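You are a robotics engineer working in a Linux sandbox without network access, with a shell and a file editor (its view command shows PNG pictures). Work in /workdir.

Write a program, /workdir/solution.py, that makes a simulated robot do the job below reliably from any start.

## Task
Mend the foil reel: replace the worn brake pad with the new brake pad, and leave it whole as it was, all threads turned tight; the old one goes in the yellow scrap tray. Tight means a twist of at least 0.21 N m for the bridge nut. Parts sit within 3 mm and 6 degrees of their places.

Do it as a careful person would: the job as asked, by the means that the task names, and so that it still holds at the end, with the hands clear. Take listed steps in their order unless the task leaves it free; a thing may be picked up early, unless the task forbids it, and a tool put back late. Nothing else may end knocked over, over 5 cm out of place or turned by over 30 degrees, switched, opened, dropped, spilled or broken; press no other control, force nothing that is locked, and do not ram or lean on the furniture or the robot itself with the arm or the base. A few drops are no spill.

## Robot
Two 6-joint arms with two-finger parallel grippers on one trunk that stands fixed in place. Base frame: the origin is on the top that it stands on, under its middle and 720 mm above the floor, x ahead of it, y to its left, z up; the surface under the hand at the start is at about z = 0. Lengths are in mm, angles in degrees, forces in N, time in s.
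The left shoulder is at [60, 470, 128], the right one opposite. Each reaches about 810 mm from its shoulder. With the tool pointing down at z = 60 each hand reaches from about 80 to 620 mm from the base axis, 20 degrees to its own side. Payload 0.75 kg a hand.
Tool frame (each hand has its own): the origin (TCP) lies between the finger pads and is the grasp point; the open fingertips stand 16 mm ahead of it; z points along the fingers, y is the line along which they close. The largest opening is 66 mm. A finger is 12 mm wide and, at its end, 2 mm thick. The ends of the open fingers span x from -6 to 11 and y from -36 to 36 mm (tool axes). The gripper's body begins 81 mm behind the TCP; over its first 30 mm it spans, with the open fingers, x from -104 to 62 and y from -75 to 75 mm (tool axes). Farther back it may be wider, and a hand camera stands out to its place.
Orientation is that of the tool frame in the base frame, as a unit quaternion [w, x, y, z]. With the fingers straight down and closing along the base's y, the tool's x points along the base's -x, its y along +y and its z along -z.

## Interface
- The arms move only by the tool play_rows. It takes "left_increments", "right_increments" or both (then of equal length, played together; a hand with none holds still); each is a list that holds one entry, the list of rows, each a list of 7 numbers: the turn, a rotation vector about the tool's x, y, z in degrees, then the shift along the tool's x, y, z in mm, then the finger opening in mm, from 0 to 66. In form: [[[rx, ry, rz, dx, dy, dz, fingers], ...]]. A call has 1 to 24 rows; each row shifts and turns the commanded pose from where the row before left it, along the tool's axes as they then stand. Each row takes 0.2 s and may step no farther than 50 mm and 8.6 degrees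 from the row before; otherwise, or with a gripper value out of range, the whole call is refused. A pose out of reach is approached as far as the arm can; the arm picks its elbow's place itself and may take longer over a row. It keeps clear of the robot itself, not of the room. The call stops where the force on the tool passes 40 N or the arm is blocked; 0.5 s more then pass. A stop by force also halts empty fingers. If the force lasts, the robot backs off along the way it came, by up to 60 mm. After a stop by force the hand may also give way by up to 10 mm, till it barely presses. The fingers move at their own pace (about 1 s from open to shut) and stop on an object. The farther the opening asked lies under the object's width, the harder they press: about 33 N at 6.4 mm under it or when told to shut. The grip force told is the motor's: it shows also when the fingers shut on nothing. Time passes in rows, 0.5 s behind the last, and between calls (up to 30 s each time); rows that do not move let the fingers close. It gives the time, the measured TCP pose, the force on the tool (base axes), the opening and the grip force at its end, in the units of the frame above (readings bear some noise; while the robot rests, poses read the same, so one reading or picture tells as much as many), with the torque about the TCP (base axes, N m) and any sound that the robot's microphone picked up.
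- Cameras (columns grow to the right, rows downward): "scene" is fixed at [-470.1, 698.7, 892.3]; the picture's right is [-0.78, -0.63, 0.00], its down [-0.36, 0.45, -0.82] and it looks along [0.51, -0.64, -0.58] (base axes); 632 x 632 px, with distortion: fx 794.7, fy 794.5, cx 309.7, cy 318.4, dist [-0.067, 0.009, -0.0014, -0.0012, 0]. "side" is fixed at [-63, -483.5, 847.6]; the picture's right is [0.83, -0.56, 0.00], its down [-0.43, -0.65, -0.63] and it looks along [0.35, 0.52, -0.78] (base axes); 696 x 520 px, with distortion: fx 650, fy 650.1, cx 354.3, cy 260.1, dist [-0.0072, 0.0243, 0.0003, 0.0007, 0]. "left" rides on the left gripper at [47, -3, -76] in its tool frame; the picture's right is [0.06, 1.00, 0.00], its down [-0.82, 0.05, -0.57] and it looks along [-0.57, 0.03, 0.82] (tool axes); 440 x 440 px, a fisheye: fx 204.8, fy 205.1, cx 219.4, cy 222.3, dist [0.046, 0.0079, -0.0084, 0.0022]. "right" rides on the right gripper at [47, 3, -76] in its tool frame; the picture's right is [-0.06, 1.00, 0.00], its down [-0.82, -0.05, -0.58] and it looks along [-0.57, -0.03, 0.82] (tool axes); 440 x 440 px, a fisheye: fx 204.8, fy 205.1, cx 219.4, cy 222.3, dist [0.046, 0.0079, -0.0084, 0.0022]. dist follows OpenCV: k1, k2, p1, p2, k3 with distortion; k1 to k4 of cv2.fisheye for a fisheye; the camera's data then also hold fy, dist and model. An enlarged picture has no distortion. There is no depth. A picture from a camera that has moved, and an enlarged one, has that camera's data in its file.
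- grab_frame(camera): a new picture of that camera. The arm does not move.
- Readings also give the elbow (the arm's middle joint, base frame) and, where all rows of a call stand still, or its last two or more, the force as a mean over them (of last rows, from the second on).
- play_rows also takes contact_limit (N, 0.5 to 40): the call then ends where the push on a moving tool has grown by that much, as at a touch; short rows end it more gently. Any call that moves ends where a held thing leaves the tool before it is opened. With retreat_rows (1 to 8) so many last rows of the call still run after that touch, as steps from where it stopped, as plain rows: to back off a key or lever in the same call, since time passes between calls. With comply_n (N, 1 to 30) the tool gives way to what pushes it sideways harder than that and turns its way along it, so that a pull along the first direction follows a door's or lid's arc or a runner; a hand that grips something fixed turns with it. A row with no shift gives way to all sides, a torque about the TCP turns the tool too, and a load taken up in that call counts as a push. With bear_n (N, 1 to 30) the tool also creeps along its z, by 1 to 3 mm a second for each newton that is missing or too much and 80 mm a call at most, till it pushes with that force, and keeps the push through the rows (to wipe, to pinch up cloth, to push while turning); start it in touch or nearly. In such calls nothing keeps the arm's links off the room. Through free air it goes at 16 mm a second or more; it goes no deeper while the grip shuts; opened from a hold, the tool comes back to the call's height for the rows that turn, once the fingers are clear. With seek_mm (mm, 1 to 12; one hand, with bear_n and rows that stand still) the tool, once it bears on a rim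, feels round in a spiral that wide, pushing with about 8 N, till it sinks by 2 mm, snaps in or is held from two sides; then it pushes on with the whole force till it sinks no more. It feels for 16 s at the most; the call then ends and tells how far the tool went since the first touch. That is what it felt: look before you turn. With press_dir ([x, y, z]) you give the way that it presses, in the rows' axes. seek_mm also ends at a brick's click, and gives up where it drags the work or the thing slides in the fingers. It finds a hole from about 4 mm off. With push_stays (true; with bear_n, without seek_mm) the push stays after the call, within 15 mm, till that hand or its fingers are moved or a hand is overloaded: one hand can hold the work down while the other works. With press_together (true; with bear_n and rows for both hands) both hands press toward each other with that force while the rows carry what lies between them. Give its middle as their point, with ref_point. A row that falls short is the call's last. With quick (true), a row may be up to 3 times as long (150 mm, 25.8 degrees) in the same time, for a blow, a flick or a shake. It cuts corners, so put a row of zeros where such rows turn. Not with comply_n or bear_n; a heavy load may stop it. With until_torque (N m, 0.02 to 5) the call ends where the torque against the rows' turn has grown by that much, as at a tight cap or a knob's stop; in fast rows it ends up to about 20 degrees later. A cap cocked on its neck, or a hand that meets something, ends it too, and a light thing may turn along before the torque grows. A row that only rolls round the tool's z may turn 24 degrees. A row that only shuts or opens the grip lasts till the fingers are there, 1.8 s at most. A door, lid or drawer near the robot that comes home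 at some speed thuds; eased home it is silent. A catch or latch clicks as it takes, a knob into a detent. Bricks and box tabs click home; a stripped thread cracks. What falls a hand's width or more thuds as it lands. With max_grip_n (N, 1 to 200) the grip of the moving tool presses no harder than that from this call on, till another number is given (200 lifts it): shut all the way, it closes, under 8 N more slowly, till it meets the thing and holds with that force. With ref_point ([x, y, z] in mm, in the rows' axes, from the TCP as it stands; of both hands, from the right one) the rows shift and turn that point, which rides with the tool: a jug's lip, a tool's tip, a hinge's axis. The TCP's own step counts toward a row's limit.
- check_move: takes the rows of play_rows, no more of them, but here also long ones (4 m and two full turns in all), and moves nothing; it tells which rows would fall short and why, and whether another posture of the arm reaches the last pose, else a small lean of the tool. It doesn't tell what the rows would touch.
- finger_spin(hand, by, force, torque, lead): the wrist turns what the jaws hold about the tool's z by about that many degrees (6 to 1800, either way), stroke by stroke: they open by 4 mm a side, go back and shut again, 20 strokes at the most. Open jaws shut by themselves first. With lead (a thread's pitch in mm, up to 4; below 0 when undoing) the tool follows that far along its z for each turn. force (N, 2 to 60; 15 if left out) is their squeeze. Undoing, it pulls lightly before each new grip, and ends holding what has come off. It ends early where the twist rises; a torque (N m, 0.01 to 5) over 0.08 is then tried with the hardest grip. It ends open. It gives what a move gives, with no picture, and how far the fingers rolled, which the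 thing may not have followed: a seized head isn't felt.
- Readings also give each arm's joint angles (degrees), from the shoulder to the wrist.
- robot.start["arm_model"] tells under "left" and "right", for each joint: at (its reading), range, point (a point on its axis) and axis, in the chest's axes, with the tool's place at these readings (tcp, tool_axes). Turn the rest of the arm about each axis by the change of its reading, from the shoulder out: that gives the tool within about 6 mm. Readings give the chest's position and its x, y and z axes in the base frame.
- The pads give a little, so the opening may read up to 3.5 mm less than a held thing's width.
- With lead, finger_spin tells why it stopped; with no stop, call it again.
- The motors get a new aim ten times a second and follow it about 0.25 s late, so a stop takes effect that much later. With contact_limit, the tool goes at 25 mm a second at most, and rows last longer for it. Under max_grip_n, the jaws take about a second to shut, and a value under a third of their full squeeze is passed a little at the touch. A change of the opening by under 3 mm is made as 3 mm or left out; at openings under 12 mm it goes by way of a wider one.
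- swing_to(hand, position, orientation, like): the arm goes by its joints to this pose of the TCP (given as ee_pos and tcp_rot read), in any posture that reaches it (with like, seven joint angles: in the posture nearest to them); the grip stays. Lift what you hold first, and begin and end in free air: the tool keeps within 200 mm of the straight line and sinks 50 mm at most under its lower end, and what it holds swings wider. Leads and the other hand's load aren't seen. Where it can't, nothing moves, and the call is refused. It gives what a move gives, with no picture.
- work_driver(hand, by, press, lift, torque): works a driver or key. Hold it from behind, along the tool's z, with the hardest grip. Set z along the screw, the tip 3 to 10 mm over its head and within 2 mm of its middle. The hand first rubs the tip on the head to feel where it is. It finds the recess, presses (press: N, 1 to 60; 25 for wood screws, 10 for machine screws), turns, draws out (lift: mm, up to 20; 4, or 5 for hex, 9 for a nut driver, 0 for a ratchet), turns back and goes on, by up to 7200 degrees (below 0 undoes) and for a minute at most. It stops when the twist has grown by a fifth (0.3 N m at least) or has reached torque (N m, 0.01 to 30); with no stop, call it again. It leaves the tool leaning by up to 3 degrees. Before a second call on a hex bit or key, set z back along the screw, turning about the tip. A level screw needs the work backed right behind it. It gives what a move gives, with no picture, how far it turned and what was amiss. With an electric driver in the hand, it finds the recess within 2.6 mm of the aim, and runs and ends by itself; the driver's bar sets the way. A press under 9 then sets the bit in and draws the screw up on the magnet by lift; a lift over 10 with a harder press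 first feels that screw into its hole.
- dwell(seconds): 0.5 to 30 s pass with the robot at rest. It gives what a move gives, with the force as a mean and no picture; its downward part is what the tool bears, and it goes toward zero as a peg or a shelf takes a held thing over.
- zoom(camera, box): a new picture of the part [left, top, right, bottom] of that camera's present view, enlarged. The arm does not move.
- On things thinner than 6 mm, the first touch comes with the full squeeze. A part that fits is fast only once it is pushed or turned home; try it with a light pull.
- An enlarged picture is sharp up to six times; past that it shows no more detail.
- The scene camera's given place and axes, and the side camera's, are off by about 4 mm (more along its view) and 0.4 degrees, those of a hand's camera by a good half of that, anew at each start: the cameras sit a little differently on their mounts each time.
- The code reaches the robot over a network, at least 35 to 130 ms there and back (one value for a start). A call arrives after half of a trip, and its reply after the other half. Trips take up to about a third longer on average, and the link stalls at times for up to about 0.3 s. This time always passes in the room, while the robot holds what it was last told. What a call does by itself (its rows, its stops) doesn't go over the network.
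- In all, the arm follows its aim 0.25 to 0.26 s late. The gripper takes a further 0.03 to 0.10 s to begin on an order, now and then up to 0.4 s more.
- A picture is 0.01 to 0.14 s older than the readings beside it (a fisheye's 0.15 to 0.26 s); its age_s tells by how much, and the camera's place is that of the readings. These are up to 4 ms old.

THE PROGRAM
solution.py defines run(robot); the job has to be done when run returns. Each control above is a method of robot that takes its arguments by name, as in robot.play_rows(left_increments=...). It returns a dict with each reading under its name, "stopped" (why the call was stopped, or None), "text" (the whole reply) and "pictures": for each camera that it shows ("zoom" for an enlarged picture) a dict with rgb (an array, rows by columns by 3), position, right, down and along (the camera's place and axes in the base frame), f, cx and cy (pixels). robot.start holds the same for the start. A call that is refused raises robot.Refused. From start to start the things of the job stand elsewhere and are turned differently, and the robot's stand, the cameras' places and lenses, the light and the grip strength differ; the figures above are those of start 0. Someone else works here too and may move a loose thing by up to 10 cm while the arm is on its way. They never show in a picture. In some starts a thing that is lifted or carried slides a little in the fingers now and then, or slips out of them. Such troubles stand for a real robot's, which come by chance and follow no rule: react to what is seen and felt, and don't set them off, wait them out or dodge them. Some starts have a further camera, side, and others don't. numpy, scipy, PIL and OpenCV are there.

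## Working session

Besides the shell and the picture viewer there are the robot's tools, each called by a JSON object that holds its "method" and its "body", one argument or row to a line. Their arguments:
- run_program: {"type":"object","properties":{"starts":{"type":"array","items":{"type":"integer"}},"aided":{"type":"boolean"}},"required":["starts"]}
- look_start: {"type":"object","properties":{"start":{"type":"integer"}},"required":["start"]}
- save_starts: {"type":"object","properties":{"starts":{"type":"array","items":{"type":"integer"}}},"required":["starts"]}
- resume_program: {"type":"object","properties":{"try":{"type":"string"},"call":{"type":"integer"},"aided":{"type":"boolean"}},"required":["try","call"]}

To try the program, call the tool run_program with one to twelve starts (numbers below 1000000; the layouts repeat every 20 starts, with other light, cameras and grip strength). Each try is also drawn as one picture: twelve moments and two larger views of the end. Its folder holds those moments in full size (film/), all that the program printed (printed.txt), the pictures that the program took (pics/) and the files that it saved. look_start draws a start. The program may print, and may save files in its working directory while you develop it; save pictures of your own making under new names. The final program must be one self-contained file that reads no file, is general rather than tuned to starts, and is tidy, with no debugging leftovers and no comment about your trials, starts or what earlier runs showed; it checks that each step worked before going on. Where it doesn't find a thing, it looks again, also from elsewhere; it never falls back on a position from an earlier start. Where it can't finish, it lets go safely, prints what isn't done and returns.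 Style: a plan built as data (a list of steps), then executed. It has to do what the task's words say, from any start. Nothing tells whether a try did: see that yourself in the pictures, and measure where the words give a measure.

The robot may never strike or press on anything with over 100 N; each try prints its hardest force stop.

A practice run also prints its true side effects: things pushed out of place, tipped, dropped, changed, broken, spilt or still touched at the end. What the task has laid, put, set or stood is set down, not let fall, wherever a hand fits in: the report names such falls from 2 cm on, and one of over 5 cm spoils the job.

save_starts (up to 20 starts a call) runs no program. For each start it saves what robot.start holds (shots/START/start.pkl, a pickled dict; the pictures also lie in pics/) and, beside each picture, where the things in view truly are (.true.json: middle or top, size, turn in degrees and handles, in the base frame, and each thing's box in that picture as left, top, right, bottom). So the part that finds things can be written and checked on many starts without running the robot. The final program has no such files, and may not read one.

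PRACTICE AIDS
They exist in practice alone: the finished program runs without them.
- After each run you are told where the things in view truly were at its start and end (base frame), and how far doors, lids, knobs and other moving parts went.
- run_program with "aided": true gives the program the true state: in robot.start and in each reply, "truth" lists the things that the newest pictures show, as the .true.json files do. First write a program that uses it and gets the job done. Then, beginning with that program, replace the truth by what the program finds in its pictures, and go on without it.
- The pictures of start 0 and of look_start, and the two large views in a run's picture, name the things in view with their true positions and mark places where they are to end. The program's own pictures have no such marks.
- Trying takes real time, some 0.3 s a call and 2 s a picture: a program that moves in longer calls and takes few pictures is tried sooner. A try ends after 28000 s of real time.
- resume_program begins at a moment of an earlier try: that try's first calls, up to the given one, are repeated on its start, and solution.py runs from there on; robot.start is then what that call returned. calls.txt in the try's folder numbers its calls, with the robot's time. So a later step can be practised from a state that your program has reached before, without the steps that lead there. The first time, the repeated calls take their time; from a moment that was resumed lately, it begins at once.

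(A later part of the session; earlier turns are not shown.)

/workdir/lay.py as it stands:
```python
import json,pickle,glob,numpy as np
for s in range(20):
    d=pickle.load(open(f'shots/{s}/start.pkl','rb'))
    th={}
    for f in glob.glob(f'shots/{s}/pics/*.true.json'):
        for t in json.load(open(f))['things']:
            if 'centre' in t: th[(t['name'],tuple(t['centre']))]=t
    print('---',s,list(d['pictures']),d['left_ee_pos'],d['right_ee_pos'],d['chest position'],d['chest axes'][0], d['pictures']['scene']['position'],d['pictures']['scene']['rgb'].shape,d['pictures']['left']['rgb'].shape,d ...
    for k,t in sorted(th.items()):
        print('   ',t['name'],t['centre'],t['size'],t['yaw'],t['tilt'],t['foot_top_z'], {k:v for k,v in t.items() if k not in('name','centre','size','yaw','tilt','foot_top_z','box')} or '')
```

```bash
cd /workdir; python3 -c "
import cv2,numpy as np
for c,n in (('scene',400),('side',400),('left',400),('right',400)):
    ims=[cv2.imread(f'shots/{s}/pics/000_{c}.png') for s in range(20)]
    ims=[cv2.resize(i,(n,int(n*i.shape[0]/i.shape[1])),interpolation=cv2.INTER_AREA) for i in ims]
    for s,i in enumerate(ims): cv2.putText(i,str(s),(5,20),0,0.7,(0,255,255),2)
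    cv2.imwrite(f'pics/m_{c}.png',np.vstack([np.hstack(ims[r*5:r*5+5]) for r in range(4)]))
"
```

```text
(no output)
```

View /workdir/pics/m_scene.png

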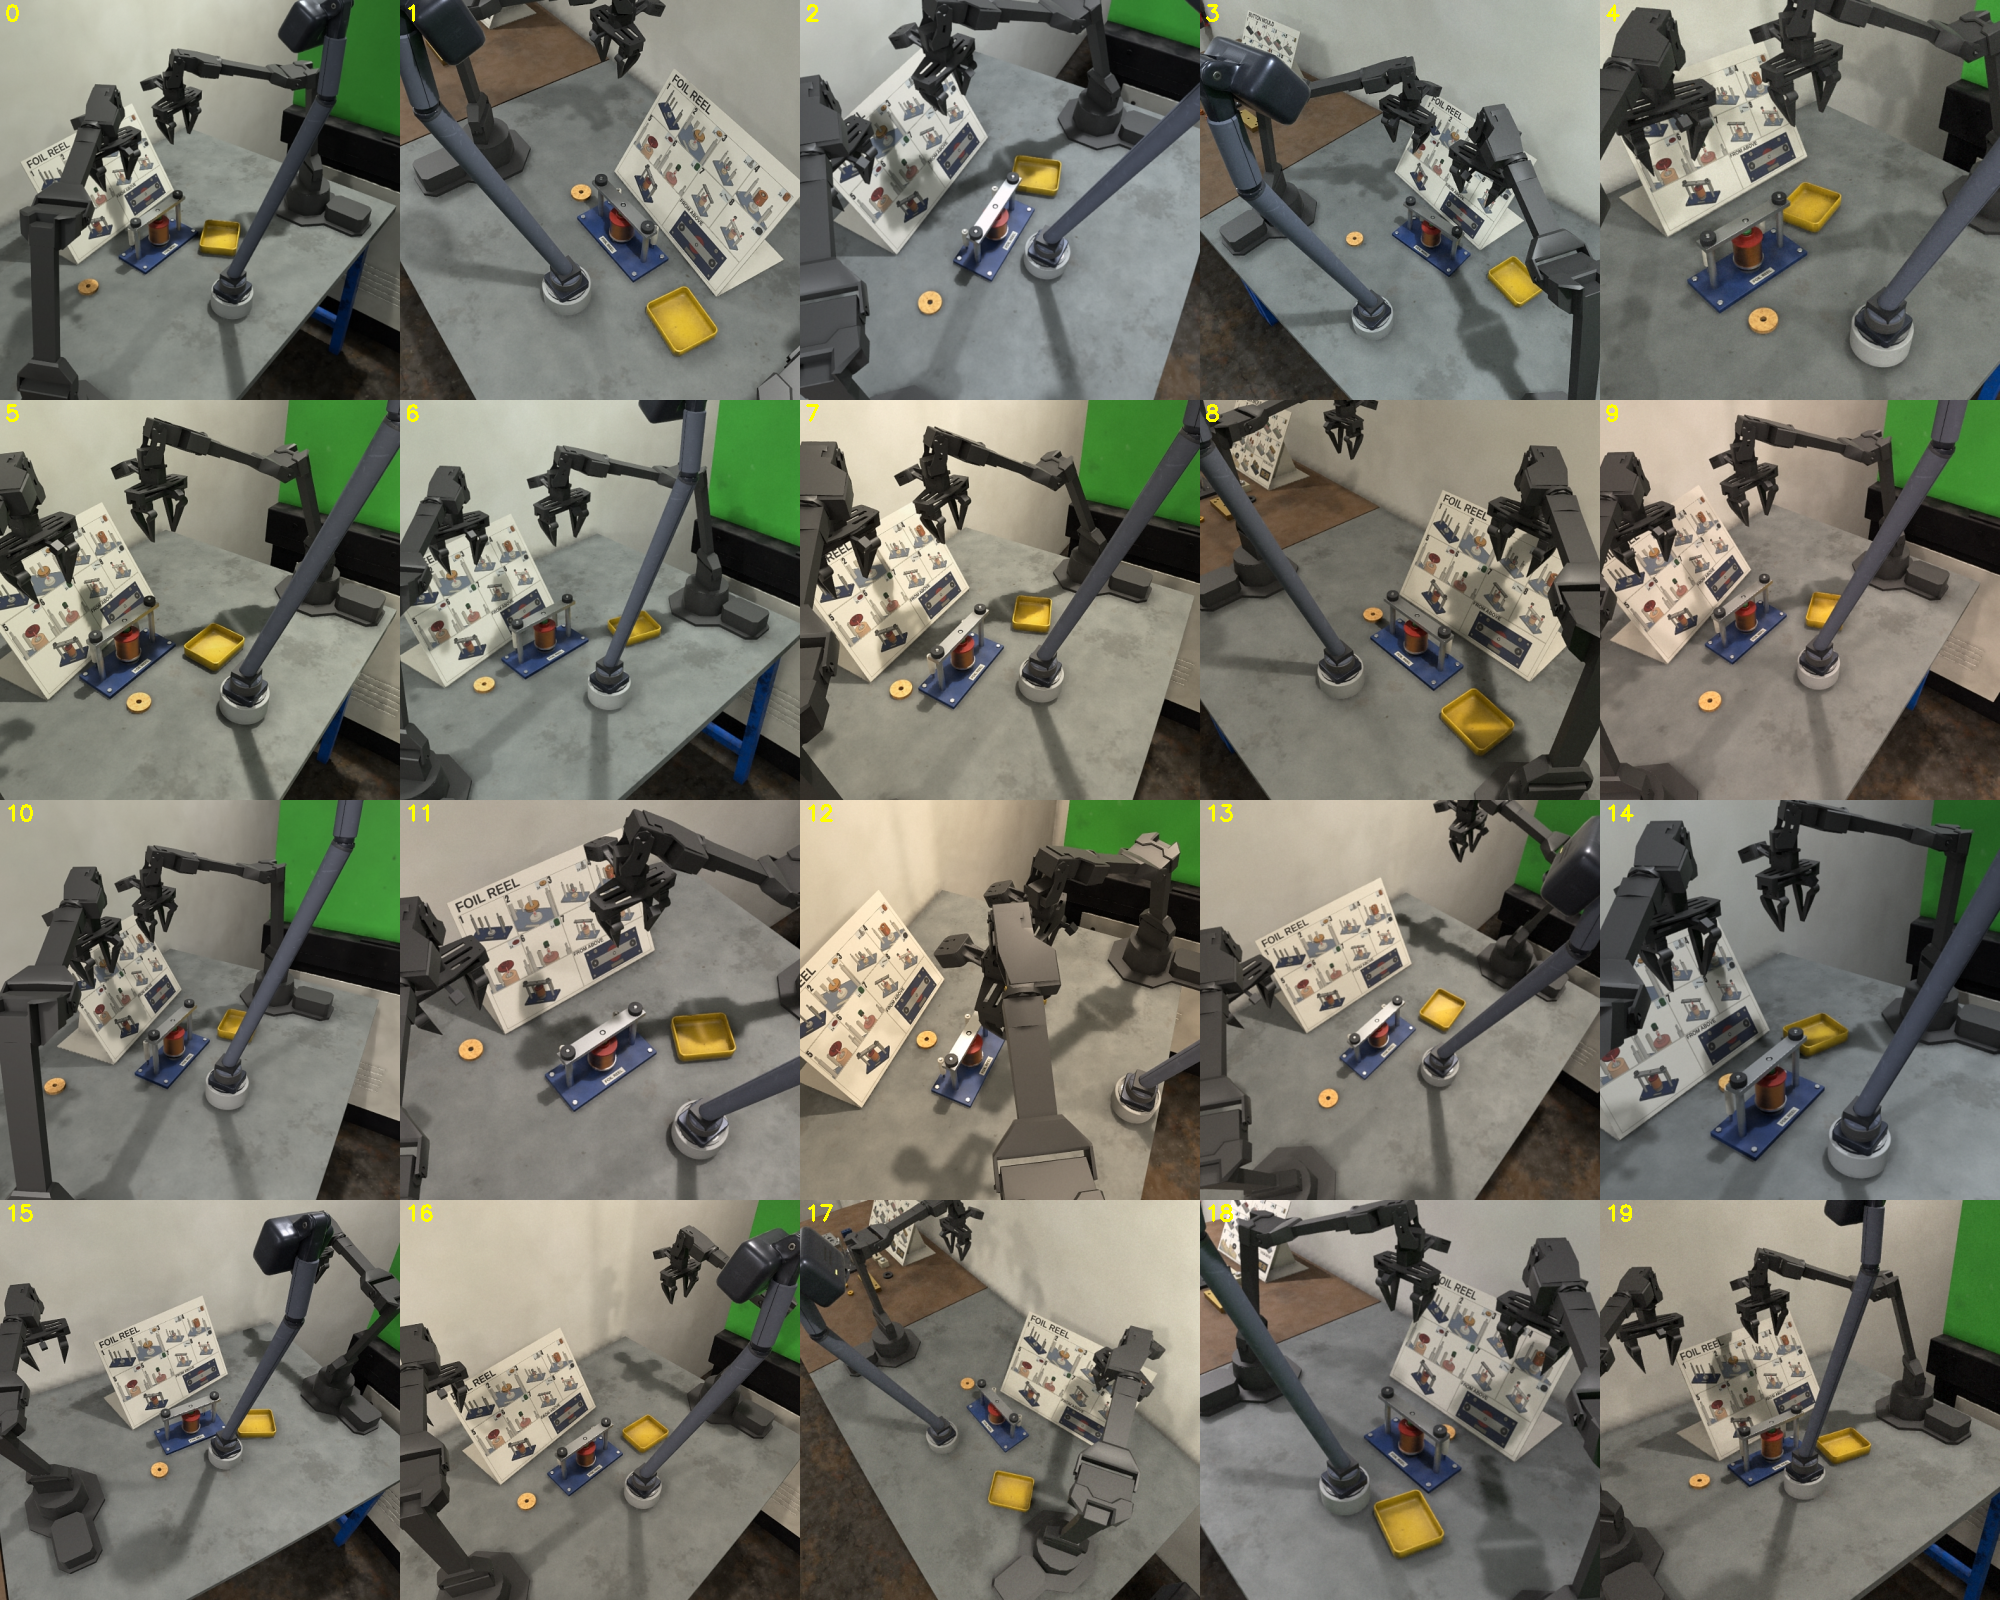

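View /workdir/pics/m_left.png

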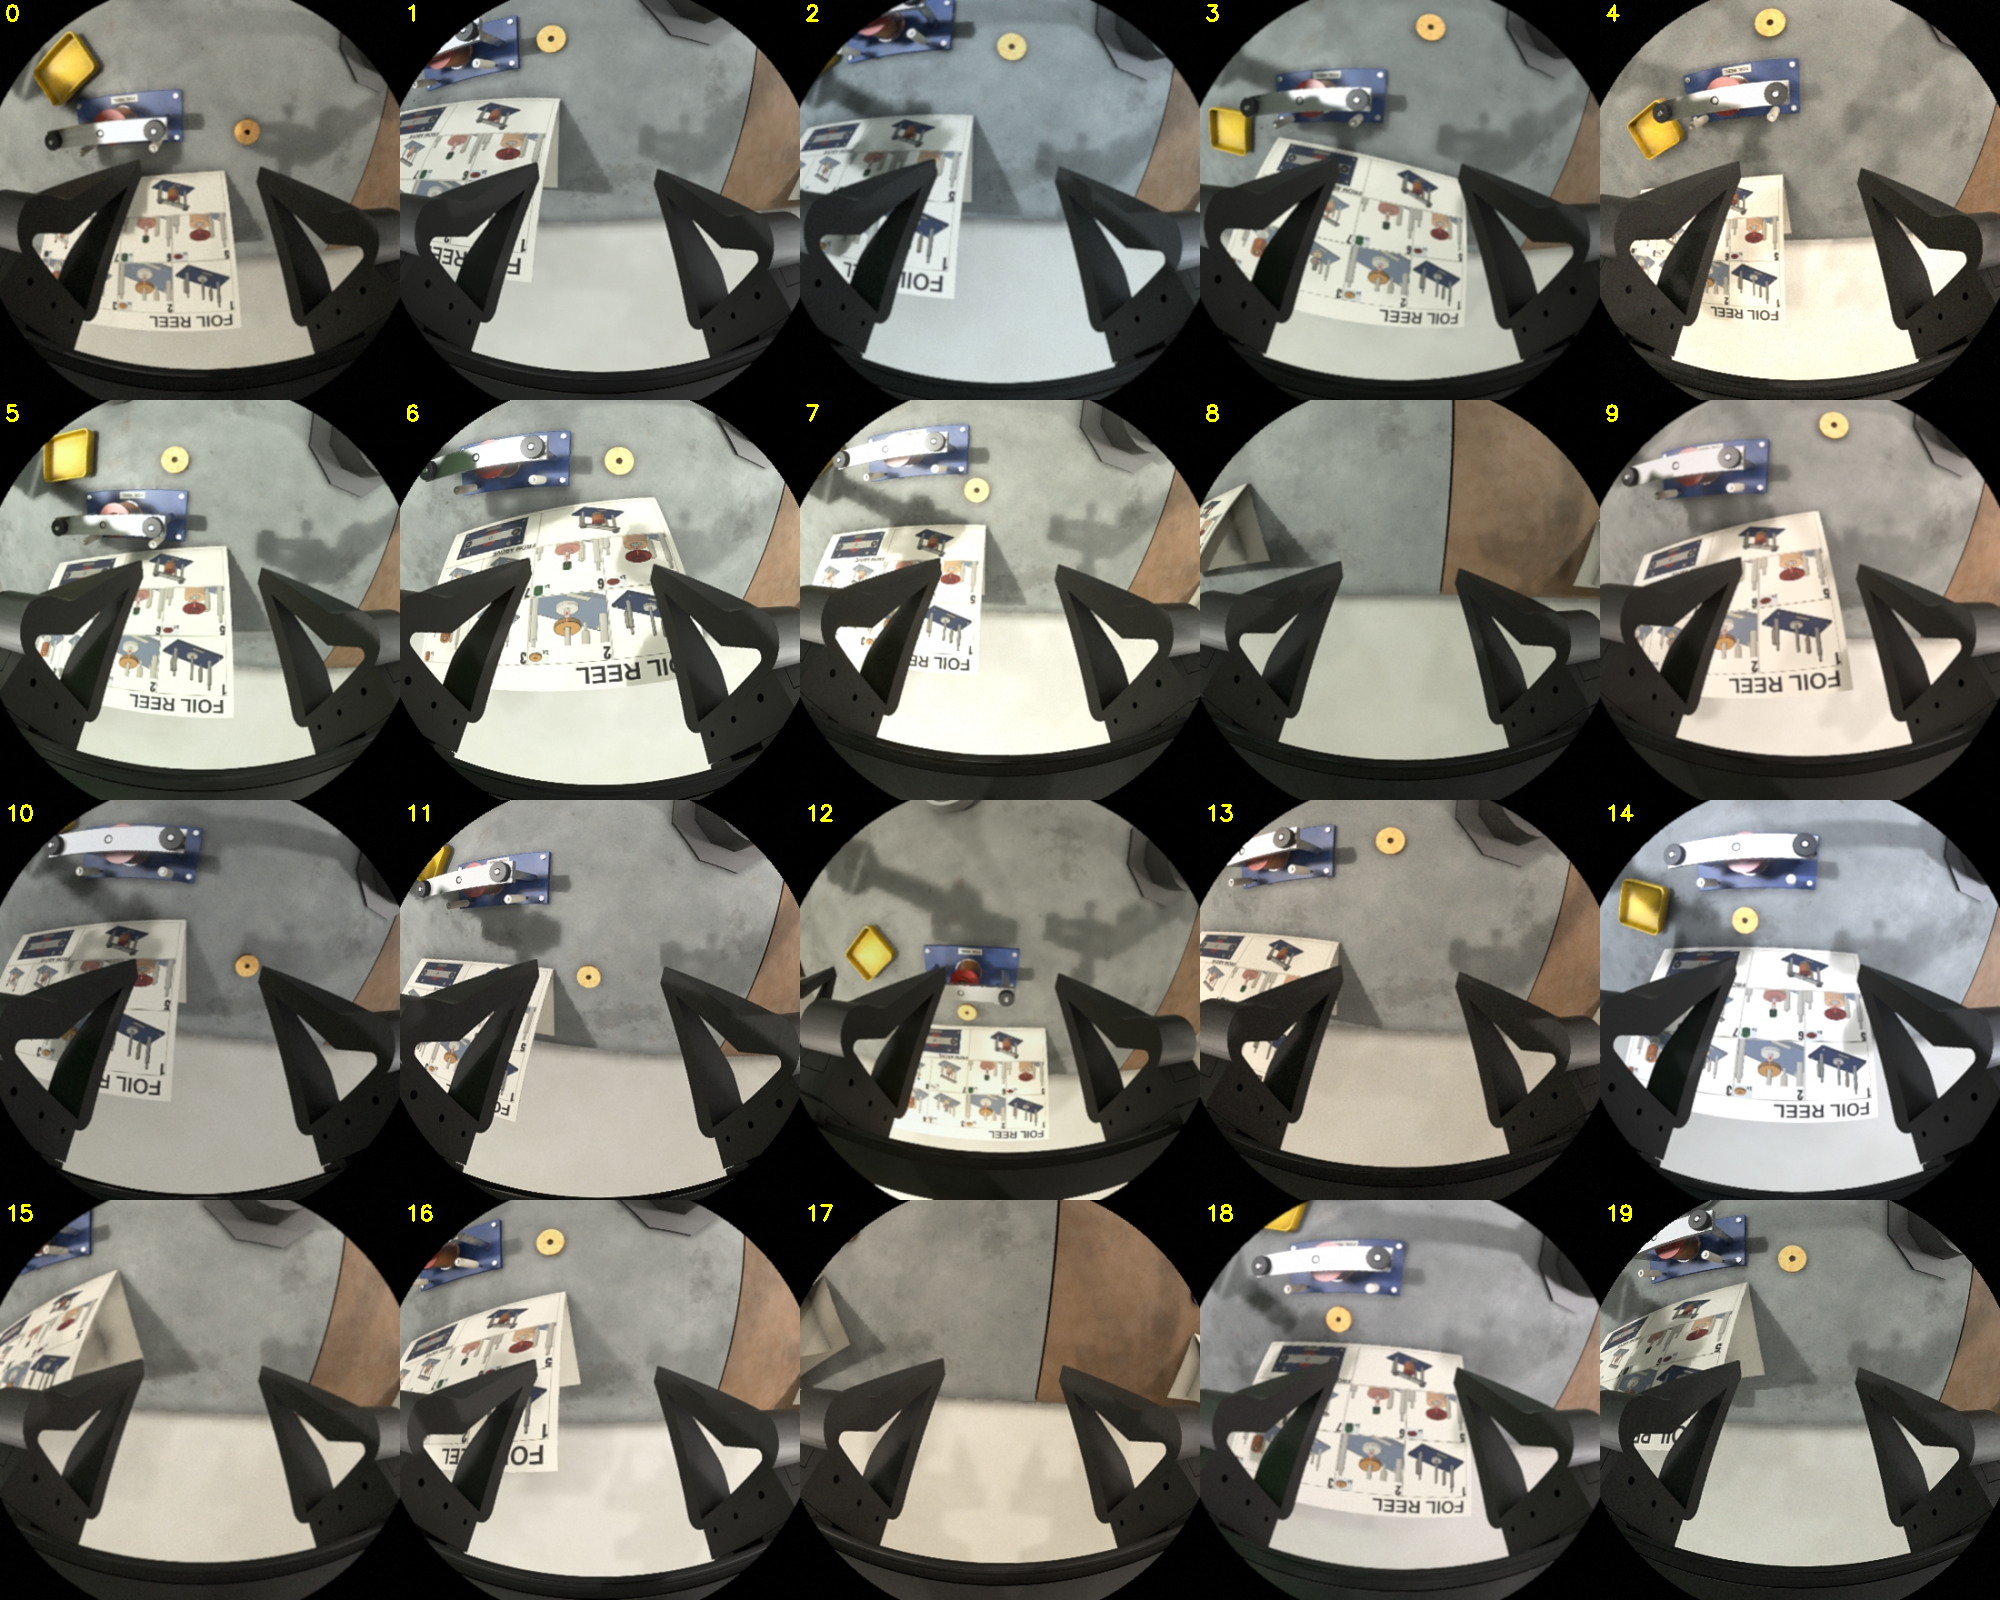

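```bash
cd /workdir; cat > solution.py <<'E'
import numpy as np
def proj(p,X):
    d=np.array(X,float)-p['position']
    return p['cx']+p['f']*d@p['right']/(d@p['along']),p['cy']+p['f']*d@p['down']/(d@p['along'])
def run(robot):
    T=robot.start['truth']
    print(T)
    for cam in ('scene','side'):
        p=robot.start['pictures'][cam]
        th={t['name']:t for t in (T if isinstance(T,list) else T[cam]) if 'centre' in t}
        for name,r in (('leaflet',240),('narrow foil roll',140),('narrow foil roll',70)):
            c=np.array(th[name]['centre'])
            u,v=proj(p,c); rr=p['f']*r/((c-p['position'])@p['along'])
            H,W=p['rgb'].shape[:2]
            z=robot.zoom(camera=cam,box=[int(max(0,u-rr)),int(max(0,v-rr)),int(min(W,u+rr)),int(min(H,v+rr))])
            q=z['pictures']['zoom']
            print({k:(v if k!='rgb' else v.shape) for k,v in q.items()})
            print(z['text'])
E
```

```text
(no output)
```

{"method": "run_program", "body": {
  "starts": [1],
  "aided": true
}}

```text
start 1: the program ran to its end; ended at 0 s after 6 calls; force stops 0; side effects: none; picture: runs/002_start1/film.png
truly, at the start (base frame, mm): new brake pad middle [183.0, 218.0, 5.0], turned -61.0 degrees; reel hub middle [180.0, 50.0, 54.0], turned -90.0 degrees; narrow foil roll middle [180.0, 50.0, 57.0], turned -90.0 degrees; reel flange middle [180.0, 50.0, 89.0], turned -90.0 degrees; bridge bar middle [180.0, 50.0, 117.0], turned -90.0 degrees; bridge nut middle [180.0, 130.0, 129.0], turned -90.0 degrees; bridge nut middle [180.0, -30.0, 129.0], turned -90.0 degrees; worn brake pad middle [180.0, 50.0, 23.0], turned -90.0 degrees; yellow scrap tray top [148.0, -190.0, 4.0], turned -98.0 degrees; leaflet middle [367.0, 10.0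, 133.0], turned -96.0 degrees; yellow scrap tray middle [148.0, -190.0, 14.0], turned -98.0 degrees
truly, at the end (base frame, mm): new brake pad middle [183.0, 218.0, 5.0], turned -61.0 degrees; reel hub middle [180.0, 50.0, 54.0], turned -90.0 degrees; narrow foil roll middle [180.0, 50.0, 57.0], turned -90.0 degrees; reel flange middle [180.0, 50.0, 89.0], turned -90.0 degrees; brake spring middle [180.0, 50.0, 104.0], turned -90.0 degrees; bridge bar middle [180.0, 50.0, 117.0], turned -90.0 degrees; bridge nut middle [180.0, 130.0, 129.0], turned -90.0 degrees; bridge nut middle [180.0, -30.0, 129.0], turned -90.0 degrees; worn brake pad middle [180.0, 50.0, 23.0], turned -90.0 degrees; yellow scrap tray top [148.0, -190.0, 4.0], turned -98.0 degrees; leaflet middle [367.0, 10.0, 133.0], turned -96.0 degrees; yellow scrap tray middle [148.0, -190.0, 14.0], turned -98.0 degrees
ot_top_z': [122.0, 135.0]}, {'name': 'bridge nut', 'centre': [180.0, -30.0, 129.0], 'size': [28.0, 28.0, 13.0], 'yaw': -90.0, 'tilt': 0, 'foot_top_z': [122.0, 135.0]}, {'name': 'worn brake pad', 'centre': [180.0, 50.0, 23.0], 'size': [50.0, 50.0, 9.0], 'yaw': -90.0, 'tilt': 0, 'foot_top_z': [18.0, 27.0]}, {'name': 'yellow scrap tray', 'top': [148.0, -190.0, 4.0], 'size': [112.0, 92.0], 'yaw': -98.0}, {'name': 'leaflet', 'centre': [367.0, 10.0, 133.0], 'size': [420.0, 193.0, 265.0], 'yaw': -96.0, 'tilt': 0, 'foot_top_z': [0.0, 265.0]}, {'name': 'yellow scrap tray', 'centre': [148.0, -190.0, 14.0], 'size': [120.0, 100.0, 28.0], 'yaw': -98.0, 'tilt': 0, 'foot_top_z': [0.0, 28.0]}]
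{'position': array([-257.7, -472.9,  931.2]), 'right': array([ 0.8192, -0.5735,  0.    ]), 'down': array([-0.4346, -0.6208, -0.6524]), 'along': array([ 0.3742,  0.5345, -0.7578]), 'f': 1421.0, 'cx': 37.2, 'cy': 383.6, 'age_s': 0.032, 'rgb': (632, 632, 3)}
1.79 times; it has an f, cx and cy of its own
{'position': array([-257.7, -472.9,  931.2]), 'right': array([ 0.8192, -0.5735,  0.    ]), 'down': array([-0.4346, -0.6208, -0.6524]), 'along': array([ 0.3742,  0.5345, -0.7578]), 'f': 2486.2, 'cx': 184.0, 'cy': 192.5, 'age_s': 0.025, 'rgb': (632, 632, 3)}
3.13 times; it has an f, cx and cy of its own
{'position': array([-257.7, -472.9,  931.2]), 'right': array([ 0.8192, -0.5735,  0.    ]), 'down': array([-0.4346, -0.6208, -0.6524]), 'along': array([ 0.3742,  0.5345, -0.7578]), 'f': 4957.9, 'cx': 54.4, 'cy': 71.2, 'age_s': 0.029, 'rgb': (632, 632, 3)}
6.24 times; it has an f, cx and cy of its own
{'position': array([-188.1,  593.3,  689.2]), 'right': array([-0.8967, -0.4427,  0.    ]), 'down': array([-0.265 ,  0.5368, -0.801 ]), 'along': array([ 0.3546, -0.7182, -0.5987]), 'f': 1020.1, 'cx': 607.1, 'cy': 275.7, 'age_s': 0.02, 'rgb': (517, 696, 3)}
1.79 times; it has an f, cx and cy of its own
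{'position': array([-188.1,  593.3,  689.2]), 'right': array([-0.8967, -0.4427,  0.    ]), 'down': array([-0.265 ,  0.5368, -0.801 ]), 'along': array([ 0.3546, -0.7182, -0.5987]), 'f': 1657.6, 'cx': 514.6, 'cy': 43.7, 'age_s': 0.047, 'rgb': (517, 696, 3)}
2.91 times; it has an f, cx and cy of its own
{'position': array([-188.1,  593.3,  689.2]), 'right': array([-0.8967, -0.4427,  0.    ]), 'down': array([-0.265 ,  0.5368, -0.801 ]), 'along': array([ 0.3546, -0.7182, -0.5987]), 'f': 3353.6, 'cx': 684.9, 'cy': -176.0, 'age_s': 0.05, 'rgb': (517, 696, 3)}
5.88 times; it has an f, cx and cy of its own
```

```bash
cd /workdir; ls -R runs/002_start1; cat runs/002_start1/calls.txt
```

```text
runs/002_start1:
calls.txt
film
film.png
pics
printed.txt
solution.py

runs/002_start1/film:
00_0s.png
01_0s.png
02_0s.png
03_0s.png
04_0s.png
05_0s.png
06_0s.png
07_0s.png
08_0s.png
09_0s.png
10_0s.png
11_0s.png

runs/002_start1/pics:
000_left.json
000_left.png
000_right.json
000_right.png
000_scene.json
000_scene.png
000_side.json
000_side.png
001_zoom.json
001_zoom.png
002_zoom.json
002_zoom.png
003_zoom.json
003_zoom.png
004_zoom.json
004_zoom.png
005_zoom.json
005_zoom.png
006_zoom.json
006_zoom.png
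1 0.1 s zoom
2 0.1 s zoom
3 0.2 s zoom
4 0.3 s zoom
5 0.3 s zoom
6 0.4 s zoom
```

```bash
cd /workdir; python3 -c "
import cv2,numpy as np
d='runs/002_start1/pics/'
a=np.hstack([cv2.imread(d+f'00{i}_zoom.png') for i in (1,2,3)])
b=np.hstack([cv2.imread(d+f'00{i}_zoom.png') for i in (4,5,6)])
b=cv2.resize(b,(a.shape[1],int(b.shape[0]*a.shape[1]/b.shape[1])))
cv2.imwrite('pics/a.png',np.vstack([a,b]))"
```

```text
(no output)
```

View /workdir/pics/a.png

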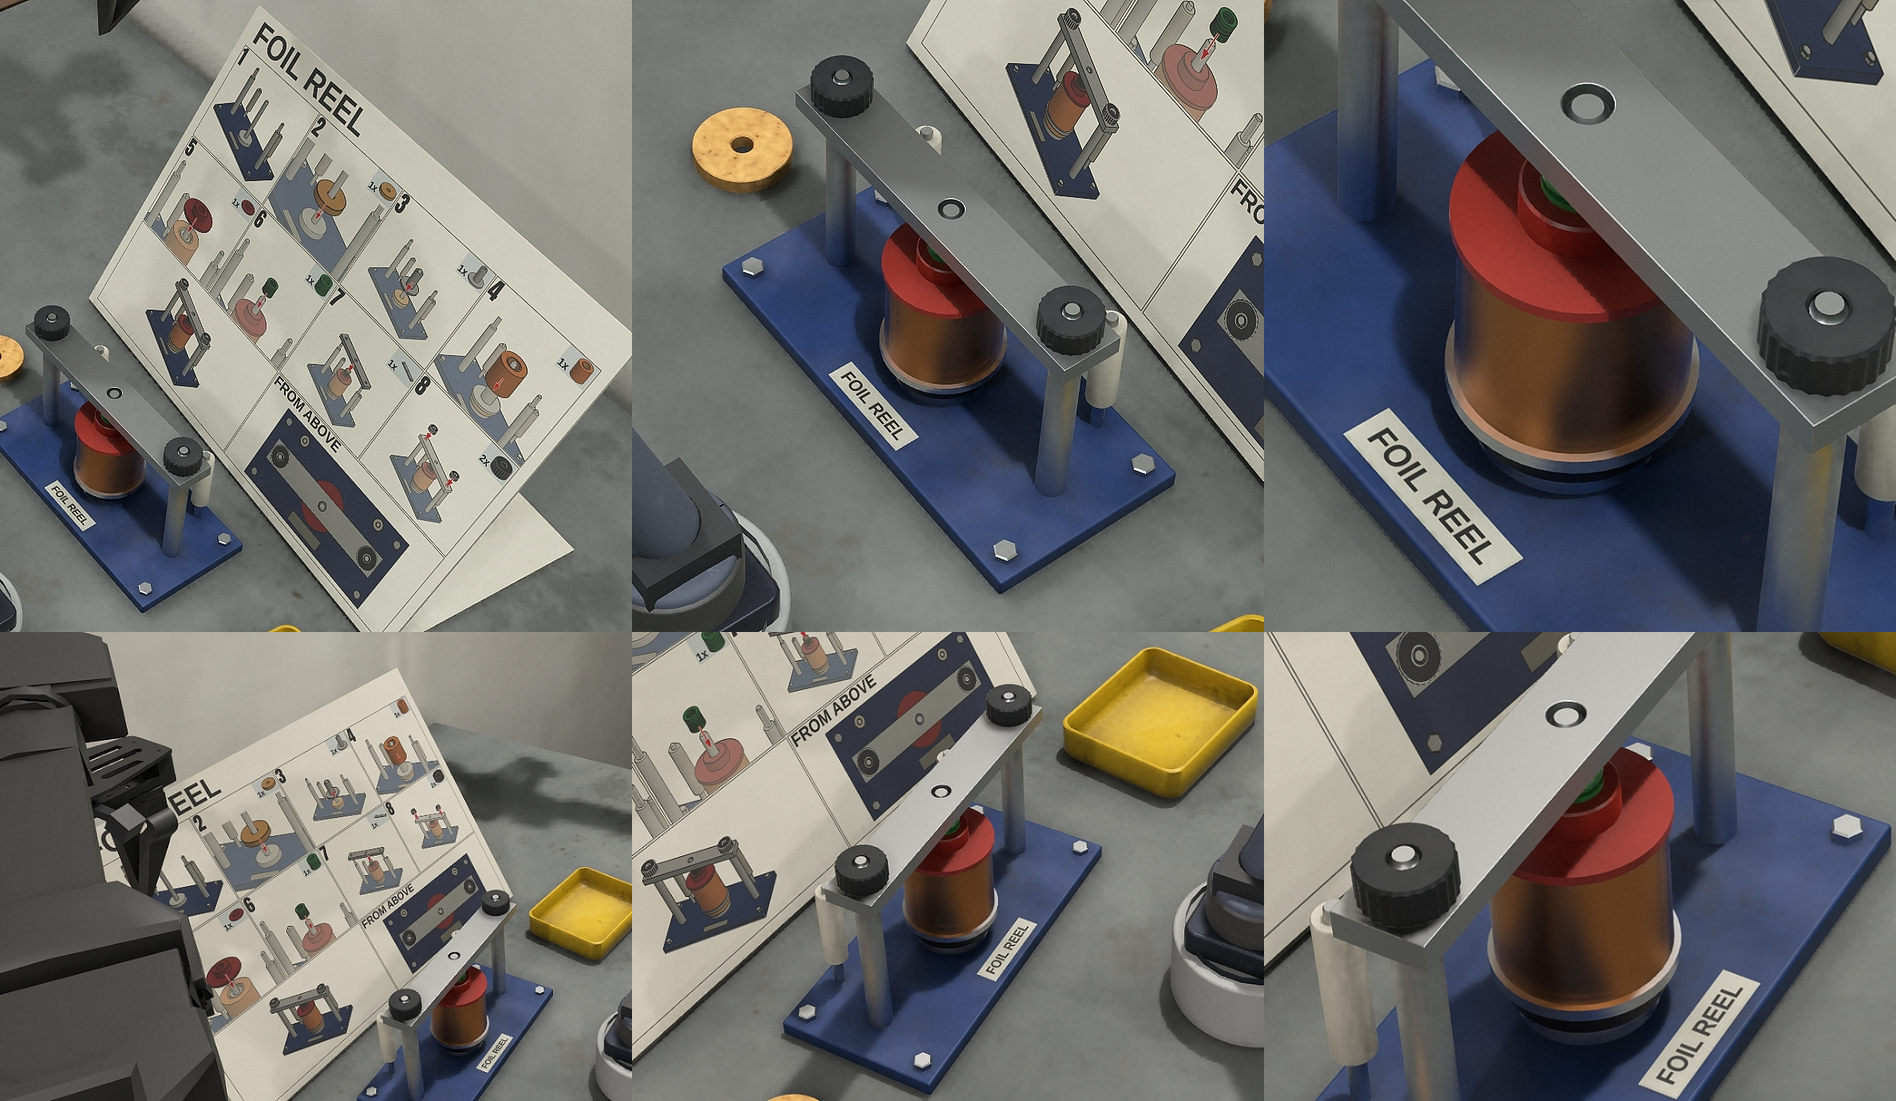

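```bash
cd /workdir; cat > solution.py <<'E'
import numpy as np, json
def run(robot):
    # panels in the 1.79x zoom (f 1421, cx 37.2, cy 383.6)
    p=robot.start['pictures']['scene']
    for (u,v) in ((245,120),(325,195),(410,290),(510,380),(190,225),(260,305),(345,375),(430,470),(180,330),(325,500)):
        uu=p['cx']+(u-37.2)/1421*p['f']; vv=p['cy']+(v-383.6)/1421*p['f']
        r=52 if v<490 else 70
        z=robot.zoom(camera='scene',box=[int(uu-r),int(vv-r),int(uu+r),int(vv+r)])
    print([a for a in dir(robot)])
E
```

```text
(no output)
```

{"method": "run_program", "body": {
  "starts": [1]
}}

```text
start 1: the program ran to its end; ended at 1 s after 10 calls; force stops 0; side effects: none; picture: runs/003_start1/film.png
truly, at the start (base frame, mm): new brake pad middle [183.0, 218.0, 5.0], turned -61.0 degrees; reel hub middle [180.0, 50.0, 54.0], turned -90.0 degrees; narrow foil roll middle [180.0, 50.0, 57.0], turned -90.0 degrees; reel flange middle [180.0, 50.0, 89.0], turned -90.0 degrees; bridge bar middle [180.0, 50.0, 117.0], turned -90.0 degrees; bridge nut middle [180.0, 130.0, 129.0], turned -90.0 degrees; bridge nut middle [180.0, -30.0, 129.0], turned -90.0 degrees; worn brake pad middle [180.0, 50.0, 23.0], turned -90.0 degrees; yellow scrap tray top [148.0, -190.0, 4.0], turned -98.0 degrees; leaflet middle [367.0, 10.0, 133.0], turned -96.0 degrees; yellow scrap tray middle [148.0, -190.0, 14.0], turned -98.0 degrees
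truly, at the end (base frame, mm): new brake pad middle [183.0, 218.0, 5.0], turned -61.0 degrees; reel hub middle [180.0, 50.0, 54.0], turned -90.0 degrees; narrow foil roll middle [180.0, 50.0, 57.0], turned -90.0 degrees; reel flange middle [180.0, 50.0, 89.0], turned -90.0 degrees; bridge bar middle [180.0, 50.0, 117.0], turned -90.0 degrees; bridge nut middle [180.0, 130.0, 129.0], turned -90.0 degrees; bridge nut middle [180.0, -30.0, 129.0], turned -90.0 degrees; worn brake pad middle [180.0, 50.0, 23.0], turned -90.0 degrees; yellow scrap tray top [148.0, -190.0, 4.0], turned -98.0 degrees; leaflet middle [367.0, 10.0, 133.0], turned -96.0 degrees; yellow scrap tray middle [148.0, -190.0, 14.0], turned -98.0 degrees
['Refused', '__class__', '__delattr__', '__dict__', '__dir__', '__doc__', '__eq__', '__firstlineno__', '__format__', '__ge__', '__getattr__', '__getattribute__', '__getstate__', '__gt__', '__hash__', '__init__', '__init_subclass__', '__le__', '__lt__', '__module__', '__ne__', '__new__', '__reduce__', '__reduce_ex__', '__repr__', '__setattr__', '__sizeof__', '__static_attributes__', '__str__', '__subclasshook__', '__weakref__', '_answer', '_n', 'start']
```

```bash
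cd /workdir; python3 -c "
import cv2,numpy as np
d='runs/003_start1/pics/'
I=[cv2.imread(d+f'{i:03d}_zoom.png') for i in range(1,11)]
I=[cv2.resize(i,(632,632)) for i in I]
cv2.imwrite('pics/a.png',np.vstack([np.hstack(I[0:3]),np.hstack(I[3:6])]))
cv2.imwrite('pics/b.png',np.vstack([np.hstack(I[6:8]),np.hstack(I[8:10])]))"
```

```text
(no output)
```

View /workdir/pics/a.png

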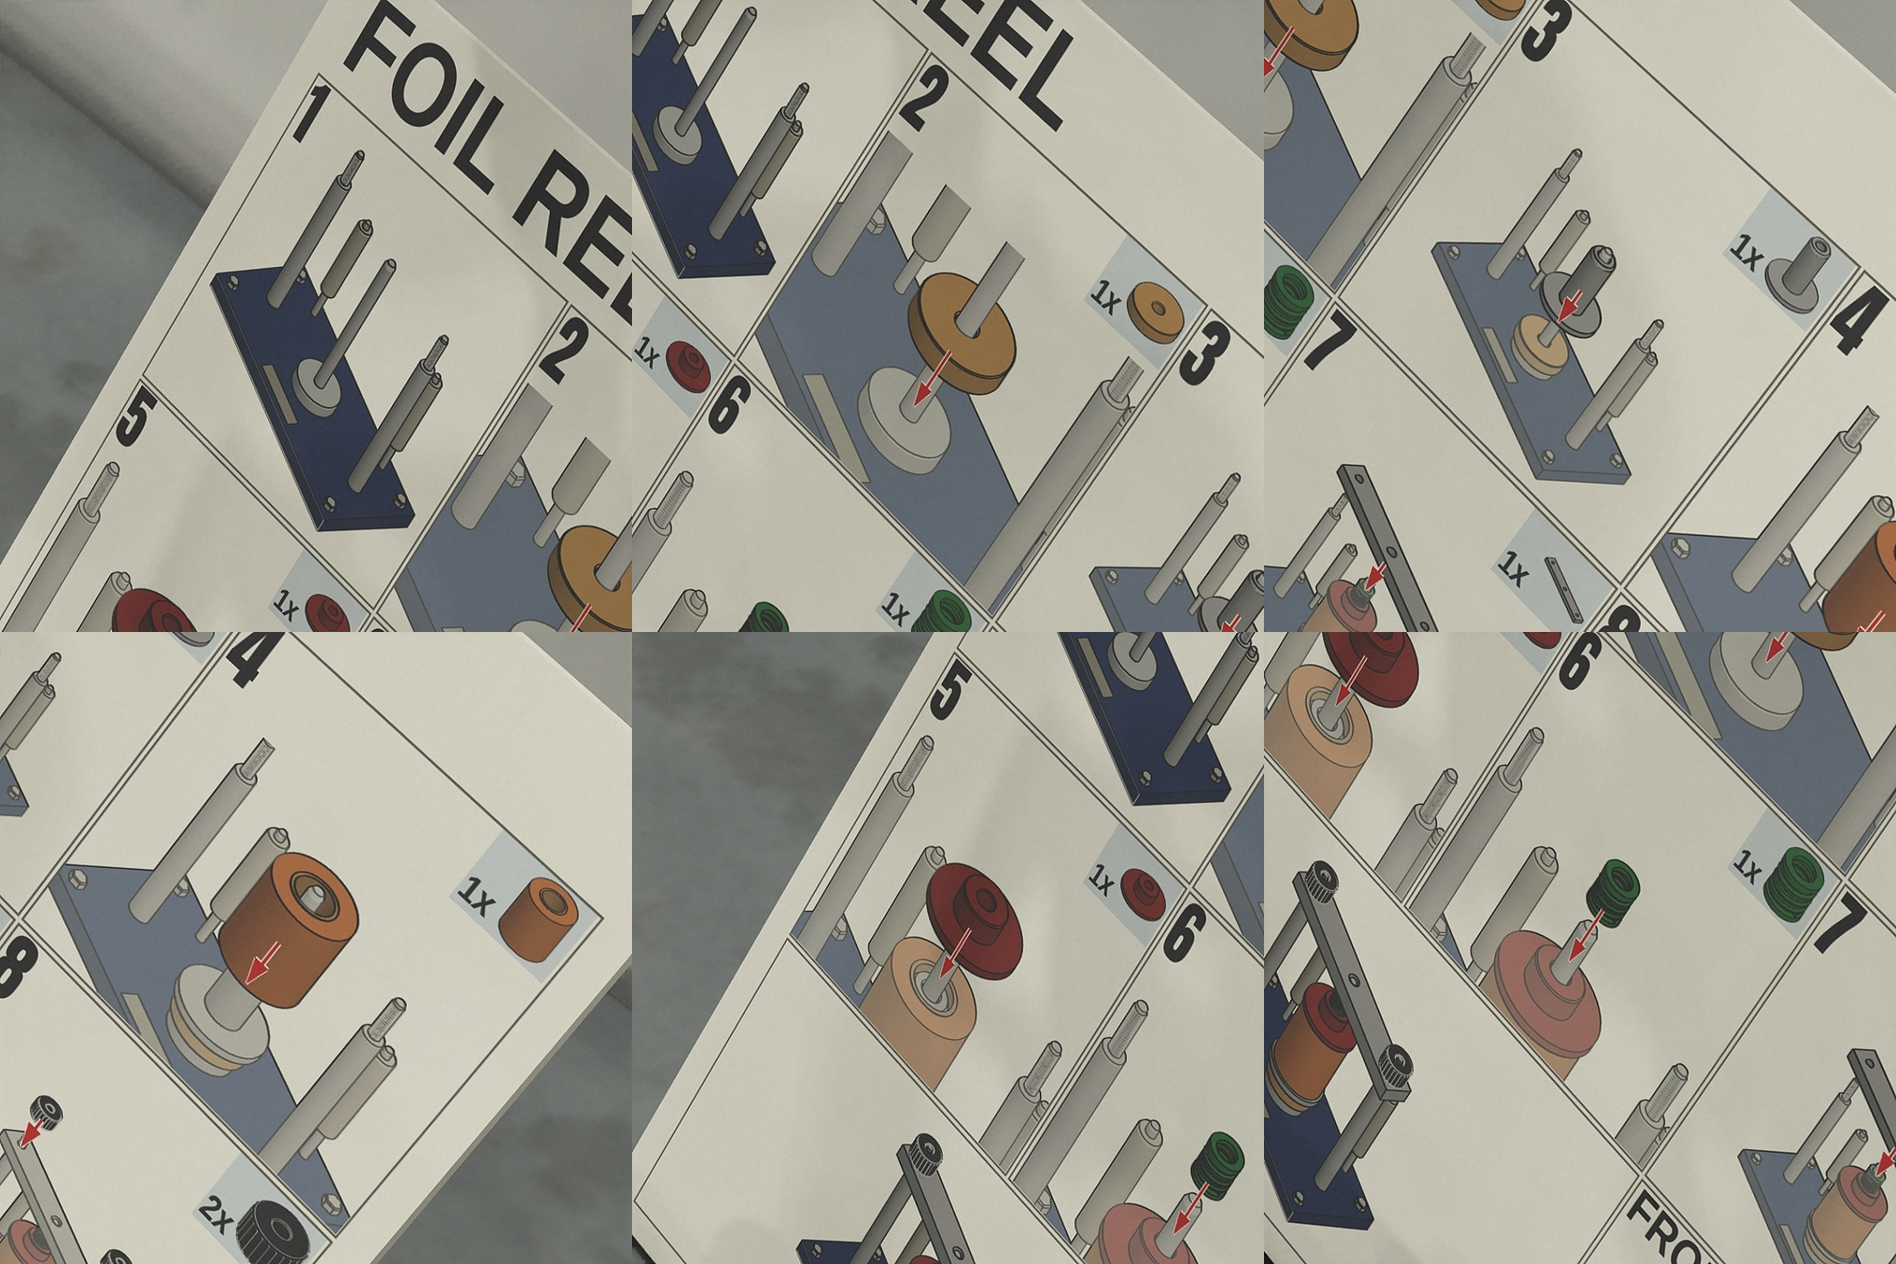

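View /workdir/pics/b.png

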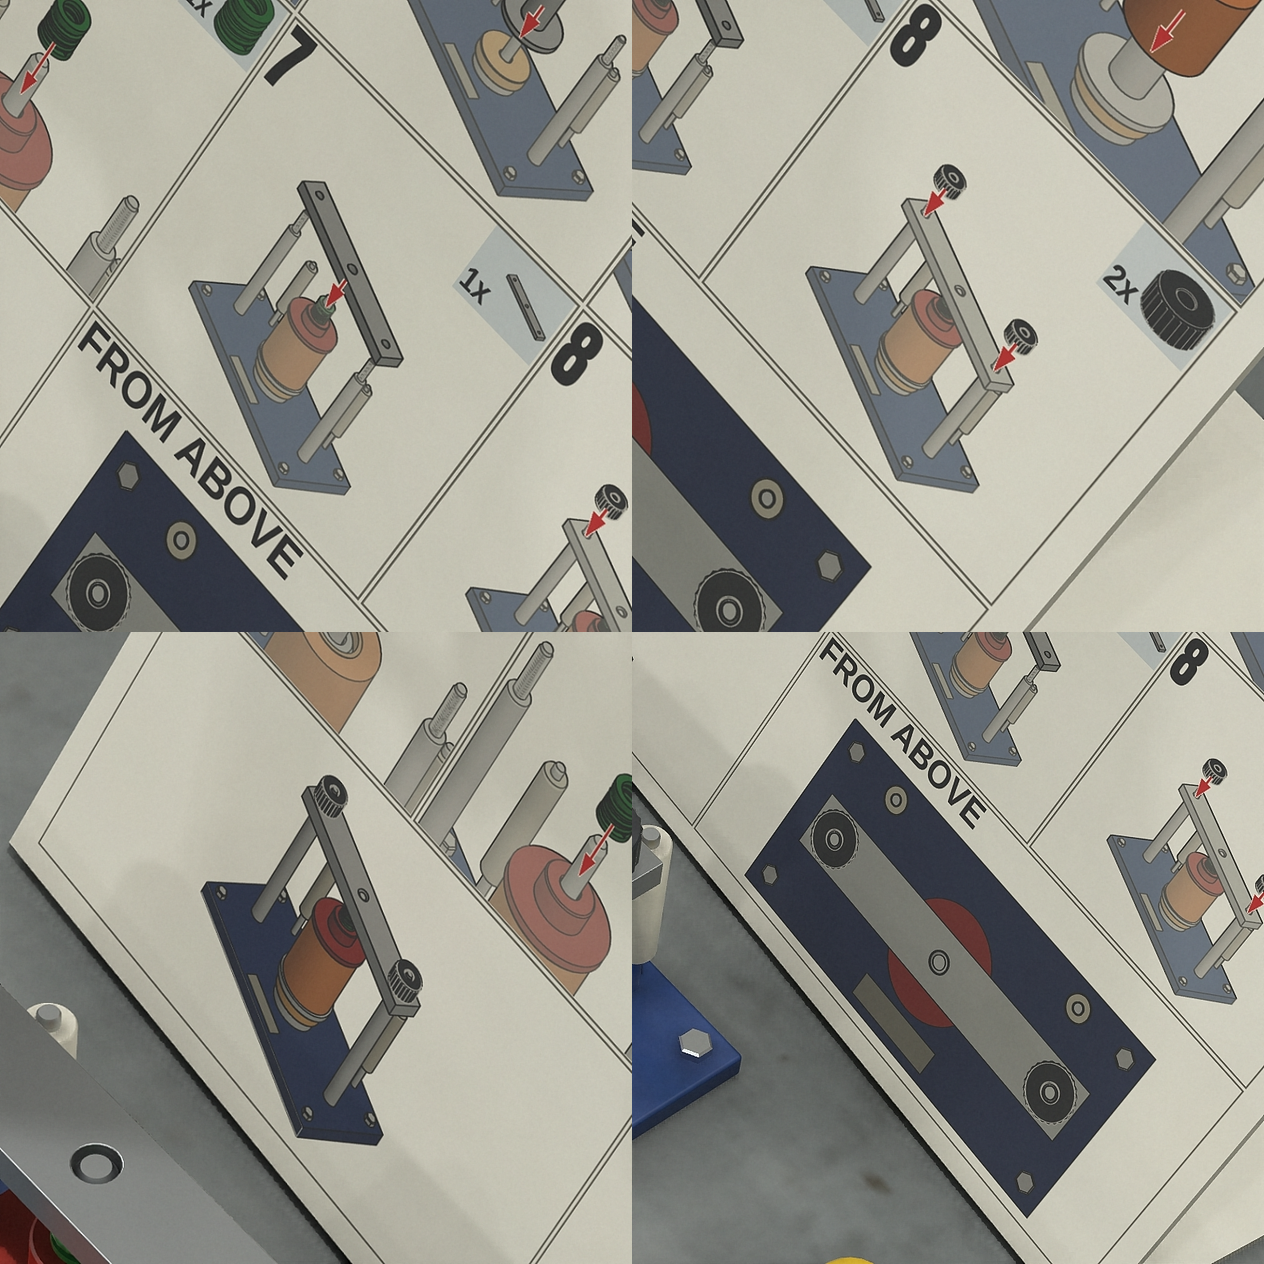

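```bash
cd /workdir; cat > solution.py <<'E'
import numpy as np, time, os, sys
def run(robot):
    print(os.getcwd(), os.listdir('.'), os.path.exists('/workdir/lay.py'), os.cpu_count())
    t=time.time()
    r=robot.play_rows(left_increments=[[[0,0,0,0,0,0,66]]*2])
    print(r['text']); print(r.keys(), r['pictures'].keys(), time.time()-t)
    def go(rows,**k):
        t=time.time()
        r=robot.play_rows(left_increments=[rows],**k)
        print(np.sum(rows,0)[:6],r['time_s'],r['left_ee_pos'],r['left_tcp_rot'],r['left_force'],r['left_ft_torque'],r['left_joint angles'],r['stopped'],list(r['pictures']),round(time.time()-t,2))
        return r
    go([[0,0,0,20,0,0,66]]*5)
    go([[0,0,0,0,0,0,66]]*2)
    go([[0,0,0,0,0,20,66]]*5)
    go([[0,0,0,0,0,0,66]]*2)
    for ax in (3,4,5):
        for s in (1,1,1,1,1,1,-1,-1,-1,-1,-1,-1):
            row=[0,0,0,0,0,0,66]; row[ax]=s
            go([row])
    t=time.time()
    r=robot.grab_frame(camera='left'); print(r['text'],r.keys(),time.time()-t)
    r=robot.zoom(camera='left',box=[110,60,330,280]); print(r['text'],{k:(v if k!='rgb' else v.shape) for k,v in r['pictures']['zoom'].items()},time.time()-t)
    r=robot.dwell(seconds=1); print(r['text'])
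E
```

```text
(no output)
```

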